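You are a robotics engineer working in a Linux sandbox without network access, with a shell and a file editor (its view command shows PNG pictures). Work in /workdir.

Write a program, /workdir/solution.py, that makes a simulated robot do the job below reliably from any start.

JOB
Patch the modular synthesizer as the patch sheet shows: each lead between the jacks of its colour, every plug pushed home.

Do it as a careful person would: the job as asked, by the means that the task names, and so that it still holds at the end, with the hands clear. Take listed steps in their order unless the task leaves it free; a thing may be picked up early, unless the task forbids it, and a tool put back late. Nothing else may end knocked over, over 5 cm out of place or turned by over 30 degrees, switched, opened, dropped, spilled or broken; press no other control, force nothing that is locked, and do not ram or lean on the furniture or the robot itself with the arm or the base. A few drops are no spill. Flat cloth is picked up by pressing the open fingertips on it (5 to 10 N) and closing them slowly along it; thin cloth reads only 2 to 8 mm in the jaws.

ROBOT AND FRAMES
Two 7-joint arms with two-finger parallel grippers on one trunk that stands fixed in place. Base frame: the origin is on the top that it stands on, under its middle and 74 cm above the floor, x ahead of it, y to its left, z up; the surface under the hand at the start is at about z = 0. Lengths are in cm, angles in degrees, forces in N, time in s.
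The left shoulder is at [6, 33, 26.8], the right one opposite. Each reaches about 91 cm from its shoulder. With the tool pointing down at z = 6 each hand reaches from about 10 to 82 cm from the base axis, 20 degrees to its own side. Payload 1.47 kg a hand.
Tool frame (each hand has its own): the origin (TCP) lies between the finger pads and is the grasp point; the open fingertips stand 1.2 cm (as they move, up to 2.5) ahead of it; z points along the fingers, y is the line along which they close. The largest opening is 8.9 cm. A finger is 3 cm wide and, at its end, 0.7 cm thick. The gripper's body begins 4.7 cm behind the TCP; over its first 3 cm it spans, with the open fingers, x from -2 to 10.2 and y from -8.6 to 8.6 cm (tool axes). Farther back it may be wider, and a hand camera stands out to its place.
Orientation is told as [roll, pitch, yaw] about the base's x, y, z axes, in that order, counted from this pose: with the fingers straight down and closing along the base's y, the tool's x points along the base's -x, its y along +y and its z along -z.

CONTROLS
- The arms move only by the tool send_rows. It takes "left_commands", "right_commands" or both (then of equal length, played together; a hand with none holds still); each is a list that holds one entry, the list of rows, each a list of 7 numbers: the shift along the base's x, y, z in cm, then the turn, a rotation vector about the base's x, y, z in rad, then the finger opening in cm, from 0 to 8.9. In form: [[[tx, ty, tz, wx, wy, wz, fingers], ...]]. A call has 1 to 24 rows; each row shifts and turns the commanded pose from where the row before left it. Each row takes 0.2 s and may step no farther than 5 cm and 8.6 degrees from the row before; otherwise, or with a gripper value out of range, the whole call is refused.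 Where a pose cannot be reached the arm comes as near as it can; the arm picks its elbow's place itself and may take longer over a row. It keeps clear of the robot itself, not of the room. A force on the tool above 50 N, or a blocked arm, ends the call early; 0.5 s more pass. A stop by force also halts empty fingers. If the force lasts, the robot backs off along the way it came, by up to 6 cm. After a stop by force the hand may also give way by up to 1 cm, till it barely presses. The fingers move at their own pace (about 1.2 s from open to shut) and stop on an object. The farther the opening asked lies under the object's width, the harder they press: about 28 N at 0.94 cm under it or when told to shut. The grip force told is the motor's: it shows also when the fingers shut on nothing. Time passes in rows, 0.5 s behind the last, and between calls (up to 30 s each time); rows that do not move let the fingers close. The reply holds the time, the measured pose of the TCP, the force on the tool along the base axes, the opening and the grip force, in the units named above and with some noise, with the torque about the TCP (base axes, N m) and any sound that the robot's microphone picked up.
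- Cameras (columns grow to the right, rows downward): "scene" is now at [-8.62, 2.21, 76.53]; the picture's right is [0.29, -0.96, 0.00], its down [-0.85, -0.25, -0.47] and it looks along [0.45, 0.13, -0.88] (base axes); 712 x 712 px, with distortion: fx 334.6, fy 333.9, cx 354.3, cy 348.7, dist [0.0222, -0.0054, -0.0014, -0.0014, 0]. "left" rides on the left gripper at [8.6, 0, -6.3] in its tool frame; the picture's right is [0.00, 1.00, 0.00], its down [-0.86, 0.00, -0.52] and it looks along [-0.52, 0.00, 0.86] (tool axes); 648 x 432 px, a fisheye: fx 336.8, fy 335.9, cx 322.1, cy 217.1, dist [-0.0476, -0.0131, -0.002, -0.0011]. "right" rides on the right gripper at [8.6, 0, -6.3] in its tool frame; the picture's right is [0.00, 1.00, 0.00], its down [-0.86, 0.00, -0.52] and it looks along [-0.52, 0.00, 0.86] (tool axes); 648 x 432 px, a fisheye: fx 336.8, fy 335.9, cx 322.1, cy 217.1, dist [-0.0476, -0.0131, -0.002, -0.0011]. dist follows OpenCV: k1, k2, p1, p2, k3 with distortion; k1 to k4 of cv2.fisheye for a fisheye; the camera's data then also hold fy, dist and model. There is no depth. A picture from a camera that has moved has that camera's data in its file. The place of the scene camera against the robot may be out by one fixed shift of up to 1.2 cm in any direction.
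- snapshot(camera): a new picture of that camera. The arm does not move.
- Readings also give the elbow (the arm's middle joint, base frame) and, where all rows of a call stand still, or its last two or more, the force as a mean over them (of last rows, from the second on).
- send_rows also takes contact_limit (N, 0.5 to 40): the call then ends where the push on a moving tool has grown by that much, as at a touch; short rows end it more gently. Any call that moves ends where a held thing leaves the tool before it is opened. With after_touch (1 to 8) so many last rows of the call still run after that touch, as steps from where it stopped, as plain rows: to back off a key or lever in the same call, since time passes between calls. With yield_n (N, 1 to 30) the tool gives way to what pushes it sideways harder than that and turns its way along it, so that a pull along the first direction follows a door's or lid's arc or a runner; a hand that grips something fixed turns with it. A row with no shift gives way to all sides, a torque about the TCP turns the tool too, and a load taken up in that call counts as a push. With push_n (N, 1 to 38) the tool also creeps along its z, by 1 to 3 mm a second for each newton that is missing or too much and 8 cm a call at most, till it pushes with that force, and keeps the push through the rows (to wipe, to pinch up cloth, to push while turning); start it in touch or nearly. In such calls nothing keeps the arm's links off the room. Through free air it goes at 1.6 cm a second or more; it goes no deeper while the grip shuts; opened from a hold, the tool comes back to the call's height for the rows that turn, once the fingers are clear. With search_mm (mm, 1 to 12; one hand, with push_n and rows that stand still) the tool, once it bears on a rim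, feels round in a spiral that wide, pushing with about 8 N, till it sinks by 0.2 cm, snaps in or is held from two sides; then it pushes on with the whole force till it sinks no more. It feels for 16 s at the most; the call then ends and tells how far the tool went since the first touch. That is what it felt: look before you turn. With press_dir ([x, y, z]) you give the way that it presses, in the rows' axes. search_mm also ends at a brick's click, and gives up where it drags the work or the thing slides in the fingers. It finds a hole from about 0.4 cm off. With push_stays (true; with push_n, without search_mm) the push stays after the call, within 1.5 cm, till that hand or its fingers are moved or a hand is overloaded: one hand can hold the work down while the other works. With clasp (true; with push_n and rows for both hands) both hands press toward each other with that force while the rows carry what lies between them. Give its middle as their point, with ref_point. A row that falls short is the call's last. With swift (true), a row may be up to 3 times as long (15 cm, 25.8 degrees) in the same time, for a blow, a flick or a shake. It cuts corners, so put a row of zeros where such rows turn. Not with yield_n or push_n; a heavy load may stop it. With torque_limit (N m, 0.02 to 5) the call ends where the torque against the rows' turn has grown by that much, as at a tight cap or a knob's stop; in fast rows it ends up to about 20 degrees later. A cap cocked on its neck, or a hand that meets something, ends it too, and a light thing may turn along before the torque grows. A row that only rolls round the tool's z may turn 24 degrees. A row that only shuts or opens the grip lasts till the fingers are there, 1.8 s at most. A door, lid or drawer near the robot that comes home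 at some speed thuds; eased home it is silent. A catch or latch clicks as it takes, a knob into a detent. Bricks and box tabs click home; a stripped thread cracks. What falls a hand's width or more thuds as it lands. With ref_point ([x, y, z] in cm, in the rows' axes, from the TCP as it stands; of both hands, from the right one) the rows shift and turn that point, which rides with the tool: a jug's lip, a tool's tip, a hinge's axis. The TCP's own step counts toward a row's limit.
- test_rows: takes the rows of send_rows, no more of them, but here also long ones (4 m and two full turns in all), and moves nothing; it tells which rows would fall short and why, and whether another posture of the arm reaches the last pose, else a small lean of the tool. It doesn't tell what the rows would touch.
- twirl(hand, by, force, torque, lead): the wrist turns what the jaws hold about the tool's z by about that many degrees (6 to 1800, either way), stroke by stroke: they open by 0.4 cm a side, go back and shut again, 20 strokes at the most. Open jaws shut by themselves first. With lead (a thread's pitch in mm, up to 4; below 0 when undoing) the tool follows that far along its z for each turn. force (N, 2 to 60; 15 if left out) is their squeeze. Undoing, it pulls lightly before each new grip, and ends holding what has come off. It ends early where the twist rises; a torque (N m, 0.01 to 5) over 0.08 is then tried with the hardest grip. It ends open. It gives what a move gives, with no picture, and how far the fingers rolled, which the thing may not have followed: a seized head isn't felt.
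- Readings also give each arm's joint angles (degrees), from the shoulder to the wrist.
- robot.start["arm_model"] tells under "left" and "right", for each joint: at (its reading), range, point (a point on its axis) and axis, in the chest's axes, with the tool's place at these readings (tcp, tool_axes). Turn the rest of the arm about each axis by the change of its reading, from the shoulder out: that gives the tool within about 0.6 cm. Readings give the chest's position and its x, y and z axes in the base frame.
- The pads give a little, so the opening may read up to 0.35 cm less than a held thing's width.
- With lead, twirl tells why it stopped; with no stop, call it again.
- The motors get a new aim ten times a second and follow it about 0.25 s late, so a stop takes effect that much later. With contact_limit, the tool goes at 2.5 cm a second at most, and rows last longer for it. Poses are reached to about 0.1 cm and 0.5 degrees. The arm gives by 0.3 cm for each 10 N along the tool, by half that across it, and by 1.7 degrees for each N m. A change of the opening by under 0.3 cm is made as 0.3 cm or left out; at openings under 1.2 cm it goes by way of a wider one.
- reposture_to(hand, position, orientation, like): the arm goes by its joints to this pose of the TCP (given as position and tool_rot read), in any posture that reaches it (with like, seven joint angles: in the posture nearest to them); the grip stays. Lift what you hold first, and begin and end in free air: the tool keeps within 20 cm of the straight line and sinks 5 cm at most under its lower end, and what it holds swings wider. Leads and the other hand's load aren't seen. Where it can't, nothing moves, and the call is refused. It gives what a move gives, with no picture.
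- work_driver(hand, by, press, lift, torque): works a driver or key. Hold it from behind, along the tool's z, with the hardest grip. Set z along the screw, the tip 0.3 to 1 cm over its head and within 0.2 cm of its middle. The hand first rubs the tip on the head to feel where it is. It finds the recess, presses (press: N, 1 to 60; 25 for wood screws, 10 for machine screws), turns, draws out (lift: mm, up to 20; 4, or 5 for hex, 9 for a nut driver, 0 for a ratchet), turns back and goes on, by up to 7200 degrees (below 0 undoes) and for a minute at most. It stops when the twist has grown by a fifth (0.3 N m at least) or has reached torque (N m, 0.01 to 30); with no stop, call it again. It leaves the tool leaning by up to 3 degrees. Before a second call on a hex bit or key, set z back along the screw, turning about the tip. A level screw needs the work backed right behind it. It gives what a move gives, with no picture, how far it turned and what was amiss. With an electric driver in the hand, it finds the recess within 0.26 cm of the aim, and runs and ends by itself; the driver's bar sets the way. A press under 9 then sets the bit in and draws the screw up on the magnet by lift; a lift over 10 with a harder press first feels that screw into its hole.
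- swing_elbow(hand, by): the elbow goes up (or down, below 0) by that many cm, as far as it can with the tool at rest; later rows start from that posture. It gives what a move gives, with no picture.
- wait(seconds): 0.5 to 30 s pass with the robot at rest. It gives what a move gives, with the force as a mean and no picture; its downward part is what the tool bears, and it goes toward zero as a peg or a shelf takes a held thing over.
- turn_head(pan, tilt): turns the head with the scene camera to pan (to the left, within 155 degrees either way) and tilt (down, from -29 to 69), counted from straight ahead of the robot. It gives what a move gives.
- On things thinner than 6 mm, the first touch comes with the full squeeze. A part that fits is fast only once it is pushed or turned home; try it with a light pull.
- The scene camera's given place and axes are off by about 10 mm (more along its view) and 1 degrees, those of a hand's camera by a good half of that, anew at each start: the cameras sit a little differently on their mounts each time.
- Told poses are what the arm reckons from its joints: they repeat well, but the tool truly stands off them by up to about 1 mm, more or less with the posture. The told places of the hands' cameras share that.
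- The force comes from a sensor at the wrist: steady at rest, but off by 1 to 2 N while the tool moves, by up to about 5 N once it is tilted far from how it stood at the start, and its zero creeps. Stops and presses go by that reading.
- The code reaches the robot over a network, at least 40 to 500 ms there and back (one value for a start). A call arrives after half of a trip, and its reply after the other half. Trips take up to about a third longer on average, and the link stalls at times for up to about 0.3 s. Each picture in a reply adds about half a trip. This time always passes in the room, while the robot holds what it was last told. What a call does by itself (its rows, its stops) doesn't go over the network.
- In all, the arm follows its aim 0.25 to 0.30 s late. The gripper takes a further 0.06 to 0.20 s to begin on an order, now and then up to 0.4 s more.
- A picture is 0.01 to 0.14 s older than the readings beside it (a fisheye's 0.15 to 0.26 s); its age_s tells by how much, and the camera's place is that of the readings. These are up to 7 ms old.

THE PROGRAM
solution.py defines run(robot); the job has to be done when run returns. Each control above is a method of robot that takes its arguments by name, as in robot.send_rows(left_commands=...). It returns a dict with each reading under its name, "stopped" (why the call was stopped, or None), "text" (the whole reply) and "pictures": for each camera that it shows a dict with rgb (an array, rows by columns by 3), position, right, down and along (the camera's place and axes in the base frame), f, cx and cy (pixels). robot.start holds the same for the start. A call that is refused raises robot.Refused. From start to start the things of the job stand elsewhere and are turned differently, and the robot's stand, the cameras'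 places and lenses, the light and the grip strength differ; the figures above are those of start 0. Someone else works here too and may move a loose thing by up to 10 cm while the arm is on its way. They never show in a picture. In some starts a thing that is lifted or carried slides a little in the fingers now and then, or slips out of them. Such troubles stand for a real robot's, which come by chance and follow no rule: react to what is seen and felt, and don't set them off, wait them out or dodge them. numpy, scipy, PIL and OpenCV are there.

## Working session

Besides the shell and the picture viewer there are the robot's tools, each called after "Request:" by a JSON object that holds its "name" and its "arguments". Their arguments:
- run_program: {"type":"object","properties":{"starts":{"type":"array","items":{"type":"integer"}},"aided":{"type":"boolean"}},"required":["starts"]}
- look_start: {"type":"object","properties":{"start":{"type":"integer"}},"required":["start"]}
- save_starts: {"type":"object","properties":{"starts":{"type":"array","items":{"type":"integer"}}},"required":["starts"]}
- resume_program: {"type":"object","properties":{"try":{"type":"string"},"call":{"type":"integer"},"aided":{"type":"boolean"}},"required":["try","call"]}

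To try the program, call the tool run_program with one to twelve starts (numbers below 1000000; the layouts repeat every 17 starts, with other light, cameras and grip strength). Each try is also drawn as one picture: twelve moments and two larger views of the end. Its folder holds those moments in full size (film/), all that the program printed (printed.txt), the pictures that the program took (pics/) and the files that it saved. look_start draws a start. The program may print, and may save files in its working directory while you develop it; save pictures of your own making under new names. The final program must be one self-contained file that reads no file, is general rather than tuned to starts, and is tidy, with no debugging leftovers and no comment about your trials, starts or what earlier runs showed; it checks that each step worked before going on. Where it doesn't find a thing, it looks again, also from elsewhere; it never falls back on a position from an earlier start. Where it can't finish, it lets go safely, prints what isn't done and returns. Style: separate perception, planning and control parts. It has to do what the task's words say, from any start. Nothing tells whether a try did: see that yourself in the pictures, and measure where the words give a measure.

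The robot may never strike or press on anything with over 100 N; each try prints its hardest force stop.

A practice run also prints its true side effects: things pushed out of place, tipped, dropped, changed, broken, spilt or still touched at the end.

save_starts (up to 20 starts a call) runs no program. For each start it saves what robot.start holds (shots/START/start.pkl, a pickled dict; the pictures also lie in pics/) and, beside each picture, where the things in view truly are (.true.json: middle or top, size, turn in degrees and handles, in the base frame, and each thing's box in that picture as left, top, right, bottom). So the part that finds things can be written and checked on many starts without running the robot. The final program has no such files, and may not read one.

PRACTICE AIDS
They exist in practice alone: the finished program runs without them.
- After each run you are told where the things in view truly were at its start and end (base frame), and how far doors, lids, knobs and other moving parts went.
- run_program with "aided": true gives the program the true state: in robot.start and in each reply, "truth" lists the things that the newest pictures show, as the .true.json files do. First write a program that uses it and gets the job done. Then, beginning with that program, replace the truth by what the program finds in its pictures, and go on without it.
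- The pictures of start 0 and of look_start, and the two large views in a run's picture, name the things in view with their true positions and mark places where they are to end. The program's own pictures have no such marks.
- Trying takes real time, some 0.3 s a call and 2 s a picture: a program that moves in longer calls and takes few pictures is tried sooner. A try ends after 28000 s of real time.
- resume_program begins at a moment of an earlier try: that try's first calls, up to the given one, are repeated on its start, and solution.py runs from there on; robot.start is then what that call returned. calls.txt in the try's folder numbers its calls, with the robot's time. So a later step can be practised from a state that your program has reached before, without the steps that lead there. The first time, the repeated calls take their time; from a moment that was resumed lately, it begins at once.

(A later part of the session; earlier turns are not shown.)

```bash
cd /workdir; ls; ls dev runs; wc -l src/*; cat src/a_head.py
```

```text
build.sh
dev
pics
runs
shots
solution.py
src
start0
tmp
dev:
allplans.sh
calls.py
cam.py
data.py
e1.py
e2.py
e3.py
e4.py
e5.py
e6.py
e7.py
e8.py
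ed.py
fake.py
grips.py
hangs.py
hook.py
kin.py
mont.py
notes.py
plansim.py
x1.py
xlib.py

runs:
002_start1
003_start3
004_start14
005_start3
006_start3
007_start3
009_start3
010_start3
011_start3
012_start3
013_start0
013_start1
013_start14
013_start2
013_start4
013_start5
014_start3
014_start5
015_start2
015_start4
015_start7
015_start9
016_start18
016_start2
016_start27
016_start30
016_start40
016_start50
  153 src/a_head.py
  424 src/b_see.py
  488 src/c_plan.py
  154 src/d_ctrl.py
  467 src/e_job.py
 1686 total
"""Patch a modular synthesizer as its patch sheet shows.

One hand picks a lead up by a plug and lets it hang, the other takes the
hanging plug, and each hand then pushes its plug home in its jack.
Lengths are in cm, angles in degrees, forces in N.
"""
import contextlib
import itertools

import cv2
import numpy as np
from scipy.optimize import least_squares
from scipy.spatial.distance import cdist
from scipy.spatial.transform import Rotation

# =============================================================================
# Shapes of the things and of the gripper
# =============================================================================

HANDS = ("left", "right")
OTHER = {"left": "right", "right": "left"}
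SIDE = {"left": 1.0, "right": -1.0}
UP = np.array([0.0, 0.0, 1.0])

# Hue and usual strength of each colour of lead.
COLOURS = {"red": (3.0, 0.68), "yellow": (47.0, 0.68), "green": (125.0, 0.48),
           "blue": (223.0, 0.55), "purple": (282.0, 0.42)}

# A plug is told by the middle of its barrel's front face and the way its pin points.
PIN, BARREL, TAIL = 1.4, 2.7, 1.0
BARREL_R = 0.55
LYING_HEIGHT = 1.05

# A jack is (column, row): columns from the left, row 0 the upper and farther one.
JACKS = list(itertools.product(range(6), range(2)))
COLUMN_PITCH, ROW_PITCH, PANEL_HEIGHT = 5.554, 4.0, 5.3
KNOB_BEHIND, KNOB_HEIGHT = 5.6, 1.3

# The sheet: right of its middle (u) and up its slope (v).
SHEET_SIZE, SHEET_LEAN = (42.0, 29.7), 27.0
SHEET_PITCH, SHEET_ROWS, SHEET_KNOBS, SHEET_FRAME = 6.55, (19.3, 13.9), 23.8, (12.0, 26.8)

# The two corners of a fingertip in the tool frame: off and on the camera's side.
HEEL, TOE = np.array([-1.5, 0.0, 2.42]), np.array([1.5, 0.0, 2.45])


class Mishap(Exception):
    """A step did not work out; the job may go on from what is found then."""


def unit(vector):
    return np.asarray(vector, float) / np.linalg.norm(vector)


def heading(angle):
    return np.array([np.cos(np.radians(angle)), np.sin(np.radians(angle)), 0.0])


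def bearing(vector):
    return np.degrees(np.arctan2(vector[1], vector[0]))


def wrapped(angle):
    return (angle + 180.0) % 360.0 - 180.0


def turn(yaw, pitch=0.0):
    (cy, sy, _), (cp, sp, _) = heading(yaw), heading(pitch)
    return np.array([[cy * cp, -sy, cy * sp], [sy * cp, cy, sy * sp], [-sp, 0.0, cp]])


def tool_axes(pose):
    """The tool's axes at a pose, which is [x, y, z, yaw, pitch]."""
    return turn(pose[3], pose[4]) * [-1.0, 1.0, -1.0]


def pose_with(tool_point, at, yaw, pitch):
    """The pose that brings a point of the tool frame to a place."""
    pose = np.array([0.0, 0.0, 0.0, yaw, pitch])
    pose[:3] = at - tool_axes(pose) @ tool_point
    return pose


def shifted(pose, shift):
    return pose + np.r_[shift, 0.0, 0.0]


class Plug:
    def __init__(self, front, way):
        self.front, self.way = np.asarray(front, float), unit(way)

    def behind(self, distance):
        """The point on the axis so far behind the barrel's front."""
        return self.front - np.multiply.outer(distance, self.way)

    @property
    def tip(self):
        return self.behind(-PIN)

    def in_base(self, place, axes):
        return Plug(place + axes @ self.front, axes @ self.way)

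    def squeezed(self, across):
        """As two pads that close along a direction turn it."""
        way = unit(self.way - across * (self.way @ across))
        return Plug(self.behind(BARREL / 2) + BARREL / 2 * way, way)

    def in_tool(self, place, axes):
        """As the closed pads hold it: in the plane between them."""
        plug = self.squeezed(axes[:, 1])
        return Plug((plug.front - place) @ axes * [1.0, 0.0, 1.0], plug.way @ axes)

    @property
    def slant(self):
        """Of a held plug: its angle from the fingers toward the camera."""
        return np.degrees(np.arctan2(self.way[0], self.way[2]))


class Panel:
    """The synthesizer's panel, told by the middle of its field of jacks."""

    def __init__(self, middle, yaw):
        self.middle, self.yaw = np.asarray(middle, float), yaw

    def point(self, back, left, up=0.0):
        return self.middle + np.stack(np.broadcast_arrays(back, left, up), axis=-1) @ turn(self.yaw).T

    def jack(self, jack):
        return self.point((0.5 - jack[1]) * ROW_PITCH, (2.5 - jack[0]) * COLUMN_PITCH)

    def carries(self, place):
        back, left, _ = (place - self.middle) @ turn(self.yaw)
        return -4.5 < back < 9.7 and abs(left) < 18.0

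    def knob(self, column):
        return self.point(ROW_PITCH / 2 + KNOB_BEHIND, (2.5 - column) * COLUMN_PITCH)


class Sheet:
    """The patch sheet, told by the middle of its lower edge."""

    def __init__(self, foot, yaw):
        self.foot, self.yaw = np.asarray(foot, float), yaw
        self.back, left, self.up = turn(yaw, SHEET_LEAN).T
        self.right = -left

    def point(self, u, v):
        return self.foot + np.multiply.outer(u, self.right) + np.multiply.outer(v, self.up)

    def disc(self, jack):
        return (jack[0] - 2.5) * SHEET_PITCH, SHEET_ROWS[jack[1]]
```

```bash
cd /workdir; cat src/b_see.py
```

```text
# =============================================================================
# Perception
# =============================================================================

class Mount:
    """Where a hand camera sits in the tool frame; the rows of axes are right, down and along."""

    def __init__(self, place, axes):
        self.place, self.axes = place, axes

    @staticmethod
    def told(picture, tool_place, tool):
        place, axes = told_pose(picture)
        return Mount((place - tool_place) @ tool, axes @ tool)

    def moved(self, change):
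        return Mount(self.place + change[:3], Rotation.from_rotvec(change[3:]).as_matrix() @ self.axes)


def told_pose(picture):
    axes = np.array([picture["right"], picture["down"], picture["along"]], float)
    return np.array(picture["position"], float), Rotation.from_matrix(axes).as_matrix()


class View:
    """A picture with its camera's pose and lens."""

    def __init__(self, picture, gain, mount=None, tool_frame=None):
        self.rgb = np.asarray(picture["rgb"], np.float32) * np.float32(gain)
        self.focal = np.array([picture["f"], picture.get("fy", picture["f"])])
        self.centre = np.array([picture["cx"], picture["cy"]])
        self.dist = np.r_[picture.get("dist", []), np.zeros(5)][:5]
        self.fisheye = picture.get("model") == "fisheye"
        self.tool_frame = tool_frame
        self.place, self.axes = told_pose(picture)
        if mount is not None:
            self.remount(mount)

    def remount(self, mount):
        tool_place, tool = self.tool_frame
        self.place, self.axes = tool_place + tool @ mount.place, mount.axes @ tool.T

    def project(self, points):
        local = (np.asarray(points, float) - self.place) @ self.axes.T
        k = self.dist
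        radius = np.hypot(local[..., :1], local[..., 1:2]) + 1e-9
        angle = np.arctan2(radius, local[..., 2:])
        if self.fisheye:
            a2 = angle ** 2
            flat = local[..., :2] / radius * angle * (1 + a2 * (k[0] + a2 * (k[1] + a2 * (k[2] + a2 * k[3]))))
        else:
            flat = local[..., :2] / np.maximum(local[..., 2:], 1e-6)
            r2 = (flat ** 2).sum(axis=-1, keepdims=True)
            skew = np.array([k[3], k[2]])
            flat = flat * (1 + r2 * (k[0] + r2 * (k[1] + r2 * k[4])) + 2 * (flat @ skew)[..., None]) + r2 * skew
        return np.where(angle < 1.0, flat * self.focal + self.centre, -1e3)

    def shows(self, points, border=2.0):
        pixels = self.project(points)
        return np.all((pixels > border) & (pixels < np.array(self.rgb.shape[1::-1]) - 1 - border), axis=-1)

    def sample(self, image, points):
        return read_pixels(image, self.project(points))


def read_pixels(image, pixels):
    pixels = np.float32(pixels)
    return cv2.remap(image, pixels[..., 0], pixels[..., 1], cv2.INTER_LINEAR)


def grid(first, second, cell):
    """Two coordinate planes over the spans (from, to), in steps of cell."""
    return np.meshgrid(*(np.linspace(a, b, round(abs(b - a) / cell) + 1) for a, b in (first, second)), indexing="ij")


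def blurred(image, sigma):
    return cv2.GaussianBlur(np.float32(image), (0, 0), sigma)


def disc(diameter):
    size = 2 * int(diameter / 2) + 1
    return cv2.getStructuringElement(cv2.MORPH_ELLIPSE, (size, size))


def likeness(rgb, colour):
    """How much each pixel has of a lead's colour: about 1 on the lead, 0 on grey and other hues."""
    hue, strength = COLOURS[colour]
    red, green, blue = np.moveaxis(rgb, -1, 0)
    a, b = red - (green + blue) / 2, (green - blue) * 0.866
    cos, sin, _ = heading(hue)
    along, across = a * cos + b * sin, np.abs(b * cos - a * sin)
    return np.float32(np.clip((along - 1.2 * across) / (rgb.max(axis=-1) + 8.0) / strength, 0.0, 1.3))


def best_match(image, pattern):
    scores = cv2.matchTemplate(np.float32(image), np.float32(pattern), cv2.TM_CCOEFF_NORMED)
    _, score, _, (column, row) = cv2.minMaxLoc(np.nan_to_num(scores, posinf=0.0))
    return score, row, column


# ---- The synthesizer --------------------------------------------------------

def panel_pattern(cell):
    """How light the panel is, with its row of light and dark modules: (back, left, lightness)."""
    back, left = grid((9.2, -3.6), (16.4, -16.4), cell)
    column, aside = np.divmod(left + 3 * COLUMN_PITCH, COLUMN_PITCH)
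    aside -= COLUMN_PITCH / 2
    label = (np.abs(back - 5.05) < 0.6) & (np.abs(aside) < 2.4)
    knob = np.hypot(back - ROW_PITCH / 2 - KNOB_BEHIND, aside) < 1.0
    return back, left, blurred(np.where(label, 0.8 - 0.6 * (column % 2), column % 2) * ~knob, 0.25 / cell)


def lightness(view):
    return blurred(np.log(view.rgb.mean(axis=2) + 15.0), 1.0)


def find_panel(view, least=0.65):
    """The panel's rough pose, or None if its pattern matches less well than that."""
    cell = 0.4
    back, left, pattern = panel_pattern(cell)
    grey, found = lightness(view), []
    backs, lefts = grid((64.0, 0.0), (76.0, -30.0), cell)
    for yaw in np.arange(-30.0, 31.0, 2.0):
        points = Panel([0.0, 0.0, PANEL_HEIGHT], yaw).point(backs, lefts)
        score, row, column = best_match(np.where(view.shows(points), view.sample(grey, points), grey.mean()), pattern)
        found.append((score, yaw, points[row + round(back[0, 0] / cell), column + round(left[0, 0] / cell)]))
    score, yaw, middle = max(found, key=lambda match: match[0])
    return Panel(middle, yaw) if score > least else None


def modules_agree(view, panel):
    """Whether the modules show as this pose tells, rather than a row or a column of jacks off."""
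    back, left, pattern = panel_pattern(0.4)
    grey, scores = lightness(view), []
    for rows, columns in itertools.product((0, -1, 1), repeat=2):
        points = panel.point(back + rows * ROW_PITCH, left + columns * COLUMN_PITCH)
        shown = view.shows(points)
        scores.append(np.corrcoef(view.sample(grey, points)[shown], pattern[shown])[0, 1] if shown.sum() > 200 else 0.0)
    return scores[0] > max(0.3, *scores[1:])


def find_jacks(view, panel, reach, jacks=JACKS):
    """The pixels of those jacks that show as a dark hole in a light ring near their places."""
    cell, half = 1 / 30, 14
    ring_y, ring_x = grid((-half, half), (-half, half), 1)
    radius, angle = np.hypot(ring_x, ring_y) * cell, np.arctan2(ring_y, ring_x)
    hole, kernels = radius < 0.14, []
    for sector in np.arange(8) * np.pi / 4:
        arc = (np.cos(angle - sector) > 0.8) & (radius > 0.3) & (radius < 0.45)
        kernels.append(np.float32(arc / arc.sum() - hole / hole.sum()))
    span = (round(reach / cell) + half) * cell
    back, left = grid((span, -span), (span, -span), cell)
    grey, found = np.log(view.rgb.mean(axis=2) + 10.0), {}
    for jack in jacks:
        points = Panel(panel.jack(jack), panel.yaw).point(back, left)
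        if not view.shows(points).all():
            continue
        image = view.sample(grey, points)
        scores = np.min([cv2.filter2D(image, -1, kernel) for kernel in kernels], axis=0)[half:-half, half:-half]
        _, score, _, (column, row) = cv2.minMaxLoc(scores)
        if score > 0.4:
            window = np.s_[row:row + 2 * half + 1, column:column + 2 * half + 1]
            near = image[window]
            level = (near[hole].mean() + np.median(near[(radius > 0.3) & (radius < 0.45)])) / 2
            weight = np.maximum(level - near, 0.0) * (radius < 0.27)
            found[jack] = view.project(np.tensordot(weight, points[window], 2) / weight.sum())
    return found


def fit_panel(views, panel, mount, jacks, least):
    """Fits the panel's pose to the jacks in the views, and with it the camera's mount if one is given.

    Gives (panel, mount), or None if fewer than `least` jacks a view agree. Few jacks are only sought nearby."""
    def posed(values):
        moved = mount.moved(values[4:]) if mount else None
        for view in views if mount else ():
            view.remount(moved)
        return Panel(panel.middle + values[:3], panel.yaw + values[3]), moved

    def misses(values):
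        fitted = posed(values)[0]
        return np.array([view.project(fitted.jack(jack)) - pixel for view, jack, pixel in seen])

    doubt = np.array([3.0, 3.0, 0.5, 5.0] + [1.0] * 3 + [0.02] * 3 if mount else [3.0, 3.0, 0.5, 5.0])
    values = np.zeros(len(doubt))
    for reach in (1.7, 0.7, 0.3) if least >= 3 else (0.5, 0.3):
        fitted = posed(values)[0]
        seen = [(view, *item) for view in views for item in find_jacks(view, fitted, reach, jacks).items()]
        if len(seen) < least:
            return None
        values = least_squares(lambda v: np.r_[misses(v).ravel(), 0.3 * v / doubt], values, x_scale=doubt,
                               loss="soft_l1" if reach > 1.0 else "cauchy", f_scale=0.5).x
    agreeing = np.sum(np.linalg.norm(misses(values), axis=1) < 1.2)
    return posed(values) if agreeing >= max(least * len(views), 0.7 * len(seen)) else None


def neutral_gain(views, panel):
    """The gains of red, green and blue that make the panel's light grey modules grey."""
    back, aside = grid((2.5, -3.0), (-2.2, 2.2), 0.5)
    points = np.concatenate([panel.point(back, (2.5 - column) * COLUMN_PITCH + aside) for column in (0, 4)])
    rgb = np.concatenate([view.sample(view.rgb, points)[view.shows(points)] for view in views]) + 1.0
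    return 1.0 / np.median(rgb / rgb.mean(axis=1, keepdims=True), axis=0)


# ---- The patch sheet --------------------------------------------------------

def find_sheet(view, panel):
    """The pose of the sheet behind the panel by its diagram of the modules, or None."""
    cell = 0.25

    def marks(image):
        return blurred(image, 0.45 / cell) - blurred(image, 1.5 / cell)

    v, u = grid((SHEET_FRAME[1] + 0.5, SHEET_FRAME[0] - 0.5), (-20.5, 20.5), cell)
    aside = u % SHEET_PITCH - SHEET_PITCH / 2
    drawn = np.any([np.hypot(aside, v - row) < 0.85 for row in (*SHEET_ROWS, SHEET_KNOBS)], axis=0)
    lines = (np.abs(aside) > SHEET_PITCH / 2 - cell) | np.any([np.abs(v - edge) < cell for edge in SHEET_FRAME], axis=0)
    pattern = marks(-np.maximum(drawn * (np.abs(u) < 3 * SHEET_PITCH), 0.3 * lines))
    dark = np.log(view.rgb.min(axis=2) + 25.0)

    def matched(sheet, sideways, upward):
        vs, us = grid((v[0, 0] + upward, v[-1, 0] - upward), (u[0, 0] - sideways, u[0, -1] + sideways), cell)
        points = sheet.point(us, vs)
        image = np.where(view.shows(points), view.sample(dark, points), np.median(dark))
        score, row, column = best_match(np.clip(marks(image), -0.3, 0.3), pattern)
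        return score, Sheet(sheet.point(column * cell - sideways, upward - row * cell), sheet.yaw)

    foot = panel.middle * [1.0, 1.0, 0.0]
    found = [matched(Sheet(foot + [behind, 0.0, 0.0], yaw), 25.0, 2.0)
             for behind in np.arange(12.0, 44.0, 2.0) for yaw in np.arange(-18.0, 19.0, 6.0)]
    score, sheet = max(found, key=lambda match: match[0])
    for step in (1.0, 0.5, 0.25):
        found = [matched(Sheet(sheet.foot + back * step * unit(sheet.point(0.0, 19.0) - view.place),
                               sheet.yaw + 2.5 * step * yaw), 1.0, 1.0) for back in (-1, 0, 1) for yaw in (-1, 0, 1)]
        score, sheet = max(found, key=lambda match: match[0])
    return sheet if score > 0.55 else None


def read_patch(view, sheet):
    """The two jacks of each colour on the sheet, or None unless all twelve can be read."""
    cell = 0.1
    v, u = grid((1.4, -1.4), (-1.4, 1.4), cell)
    vs, us = grid((SHEET_FRAME[1], SHEET_FRAME[0]), (-19.0, 19.0), 0.5)
    rgb = view.sample(view.rgb, sheet.point(us, vs)).reshape(-1, 3)
    paper = np.median(rgb[rgb.sum(axis=1) >= np.median(rgb.sum(axis=1))], axis=0) + 1.0
    patch = {}
    for jack in JACKS:
        points = sheet.point(u + sheet.disc(jack)[0], v + sheet.disc(jack)[1])
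        if not view.shows(points).all():
            return None
        rgb = view.sample(view.rgb, points) * (200.0 / paper)
        scores = {colour: cv2.erode(likeness(blurred(rgb, 1.5), colour), disc(0.9 / cell), borderValue=0).max()
                  for colour in COLOURS}
        colour = max(scores, key=scores.get)
        if scores[colour] > 0.45:
            patch.setdefault(colour, []).append(jack)
        elif np.median(rgb.min(axis=2)[np.hypot(u, v) < 0.6]) < 100.0:
            return None
    return patch if patch and all(len(jacks) == 2 for jacks in patch.values()) else None


# ---- The leads --------------------------------------------------------------

def colour_map(view, colour, points, cell):
    """The likeness over a plane of points, less what broad things behind the lead have of it."""
    image = blurred(view.sample(likeness(blurred(view.rgb, 0.7), colour), points), 0.08 / cell)
    broad = np.minimum(cv2.morphologyEx(image, cv2.MORPH_OPEN, disc(2.6 / cell)), 0.7)
    return (image - broad) / (1.0 - broad)


def spot_plugs(view, colour, middle, first, second, half):
    """Plugs of a colour that lie in a square of the plane through middle, the clearest first."""
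    cell = 0.1
    a, b = grid((-half, half), (-half, half), cell)
    points = middle + a[..., None] * first + b[..., None] * second
    image = colour_map(view, colour, points, cell)
    thick = cv2.morphologyEx(image, cv2.MORPH_OPEN, disc(0.9 / cell))
    level = np.clip(0.6 * cv2.dilate(thick, np.ones((41, 41))), 0.18, 0.42)
    count, labels = cv2.connectedComponents(np.uint8(thick > level))
    found = []
    for label in range(1, count):
        cells = np.argwhere(labels == label)
        if not 1.2 < len(cells) * cell ** 2 < 7.5:
            continue
        centre = cells.mean(axis=0)
        spread, axes = np.linalg.eigh(np.cov(cells.T))
        width, length = np.sqrt(12.0 * spread) * cell
        if not (width < 1.9 and 1.9 < length < 5.0 and length > 1.6 * width):
            continue
        beyond = length / 2 + np.array([0.5, 0.8, 1.1, 1.4])
        fan = np.multiply.outer(np.linspace(-0.35, 0.35, 7), axes[:, 0])
        ends = [np.mean(read_pixels(image, (centre + (beyond[:, None, None] * sign * axes[:, 1] + fan) / cell)
                                    [..., ::-1]).max(axis=1)) for sign in (1.0, -1.0)]
        if max(ends) < 0.25 or max(ends) - min(ends) < 0.15:
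            continue
        way = axes[:, 1] * (1.0 if ends[0] < ends[1] else -1.0)
        front = centre * cell - half + way * length / 2
        score = thick[labels == label].mean() + abs(ends[0] - ends[1])
        found.append((score, Plug(middle + front @ [first, second], way @ [first, second])))
    return [plug for _, plug in sorted(found, key=lambda item: -item[0])]


def spot_lying(view, colour, middle, half):
    return spot_plugs(view, colour, middle, heading(0.0), heading(90.0), half)


def spot_upright(view, colour, middle, half):
    plugs = spot_plugs(view, colour, middle, unit(np.cross(UP, middle - view.place)), UP, half)
    return [plug for plug in plugs if plug.way[2] < -0.55]


def outline(view, plug):
    """Points on the outline of a plug's barrel, and for each the way out of it."""
    side = unit(np.cross(plug.way, view.place - plug.behind(BARREL / 2)))
    near = np.cross(side, plug.way)
    stations = plug.behind(np.linspace(0.4, BARREL - 0.3, 8))
    front_rim = near * np.tanh(8.0 * unit(plug.front - view.place) @ plug.way)
    rim = [plug.front + (BARREL_R - 0.05) * (np.sin(a) * side + np.cos(a) * front_rim) for a in (-0.7, -0.5, 0.5, 0.7)]
    return (np.r_[stations + BARREL_R * side, stations - BARREL_R * side, rim],
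            np.array([side] * 8 + [-side] * 8 + [plug.way] * 4))


def edges_near(image, pixels, normals, reach):
    """How far along each normal the likeness falls off most steeply; NaN where it does not."""
    steps = np.arange(-reach - 1.0, reach + 1.01, 0.25)
    along = normals[:, ::-1] * [1.0, -1.0]
    profile = np.mean([read_pixels(image, (pixels + k * along)[:, None] + steps[:, None] * normals[:, None])
                       for k in (-1.0, 0.0, 1.0)], axis=0)
    fall, steps = profile[:, :-8] - profile[:, 8:], steps[4:-4]
    best = (fall * np.exp(-0.3 * (steps / reach) ** 2)).argmax(axis=1)
    peak = fall[np.arange(len(fall)), best]
    weight = np.maximum(fall - 0.6 * peak[:, None], 0.0) * (np.abs(steps - steps[best, None]) < 2.5) + 1e-9
    return np.where(peak > 0.1, weight @ steps / weight.sum(axis=1), np.nan)


def fit_plug(views, colour, plug, doubt):
    """Fits a plug to its barrel's outline in the views, or gives None if that does not show.

    doubt: how far its place (three values) and its way (three values) may be from the given ones."""
    doubt = np.r_[doubt, 0.5]
    images = [likeness(blurred(view.rgb, 0.7), colour) for view in views]

    def posed(values):
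        return Plug(plug.front + values[:3], plug.way + values[3:6])

    def misses(values):
        return np.concatenate([((view.project(outline(view, posed(values))[0]) - pixels) * normals).sum(axis=1)
                               + values[6] - edges for view, (pixels, normals, edges) in zip(views, seen)])

    values = np.zeros(7)
    for reach in (0.45, 0.3, 0.15):
        seen = []
        for view, image in zip(views, images):
            points, outward = outline(view, posed(values))
            pixels = view.project(points)
            normals = view.project(points + 0.01 * outward) - pixels
            normals /= np.linalg.norm(normals, axis=1, keepdims=True) + 1e-9
            scale = view.focal[0] / np.linalg.norm(plug.front - view.place)
            seen.append((pixels, normals, edges_near(image, pixels, normals, max(2.0, round(reach * scale)))))
        values = least_squares(lambda v: np.r_[np.nan_to_num(misses(v)), 0.4 * v / doubt], values,
                               x_scale=doubt, loss="soft_l1", f_scale=0.6).x
    good = (np.abs(np.nan_to_num(misses(values), nan=9.0)) < 1.5).reshape(len(views), -1)
    sides_show = np.all(good[:, :8].sum(axis=1) >= 4) and np.all(good[:, 8:16].sum(axis=1) >= 4)
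    return posed(values) if sides_show and good[:, 16:].sum() >= 2 else None


def find_lying(view, colour, middle, half, panel):
    """The plugs of a colour that lie near a place, on the table, in a tray or on the panel."""
    found = []
    for on_panel, height in ((False, LYING_HEIGHT), (True, panel.middle[2] + BARREL_R)):
        for rough in spot_lying(view, colour, np.r_[middle[:2], height], half):
            plug = fit_plug([view], colour, rough, [1.0, 1.0, 0.01, 0.2, 0.2, 0.001])
            if plug and panel.carries(plug.behind(BARREL / 2)) == on_panel:
                found.append(plug)
    return found


def find_hanging(view, colour, middle, half):
    for rough in spot_upright(view, colour, middle, half):
        plug = fit_plug([view], colour, rough, [2.0, 2.0, 2.0, 0.15, 0.15, 0.15])
        if plug:
            return plug
    return None


def triangulate(sightings, colour):
    """A hanging plug from how it shows in two views: where the sight lines cross, then fitted to both."""
    views, plugs = zip(*sightings)
    sights = [unit(plug.front - view.place) for view, plug in sightings]
    across = [np.eye(3) - np.outer(sight, sight) for sight in sights]
    front = np.linalg.lstsq(sum(across), sum(a @ view.place for a, view in zip(across, views)), rcond=None)[0]
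    way = np.cross(*(np.cross(sight, plug.way) for sight, plug in zip(sights, plugs)))
    return fit_plug(views, colour, Plug(front, -way * np.sign(way[2])), [1.0, 1.0, 1.0, 0.1, 0.1, 0.1])


def barrel_ends(view, colour, plug):
    """How far behind their places on the plug's axis the front and the rear of its barrel show, or None."""
    side = unit(np.cross(plug.way, view.place - plug.front))
    near = np.cross(side, plug.way)
    image, cell = likeness(blurred(view.rgb, 0.7), colour), 0.02
    slides = np.arange(-2.2, 2.21, cell)

    def rise(station, asides, facing):
        points = [plug.behind(station + slides) + aside * side + facing * np.sqrt(BARREL_R ** 2 - aside ** 2) * near
                  for aside in asides]
        profile = np.minimum(view.sample(image, np.array(points)), 0.6).mean(axis=0)
        return np.correlate(np.pad(profile, (15, 14), "edge"), np.repeat([-1.0, 1.0], 15) / 15)

    front, rear = rise(0.0, (-0.08, 0.0, 0.08), 1.0), -rise(BARREL, (-0.42, 0.42), -1.0)
    spread = round(0.5 / cell)
    best = np.argmax(front + 0.5 * cv2.dilate(np.float32(rear), np.ones((2 * spread + 1, 1))).ravel())
    if front[best] < 0.25:
        return None
    return slides[best], slides[np.argmax(rear - (np.abs(np.arange(len(rear)) - best) > spread))]


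def stands_in(view, colour, place):
    """How much of a barrel of this colour shows upright over a jack, from 0 to 1."""
    plug = Plug(place, -UP)
    side = unit(np.cross(UP, view.place - place))
    points = np.array([plug.behind(np.linspace(0.3, BARREL, 12)) + aside * side for aside in (-0.3, 0.0, 0.3)])
    return np.mean(view.sample(likeness(blurred(view.rgb, 0.7), colour), points) > 0.4)
```

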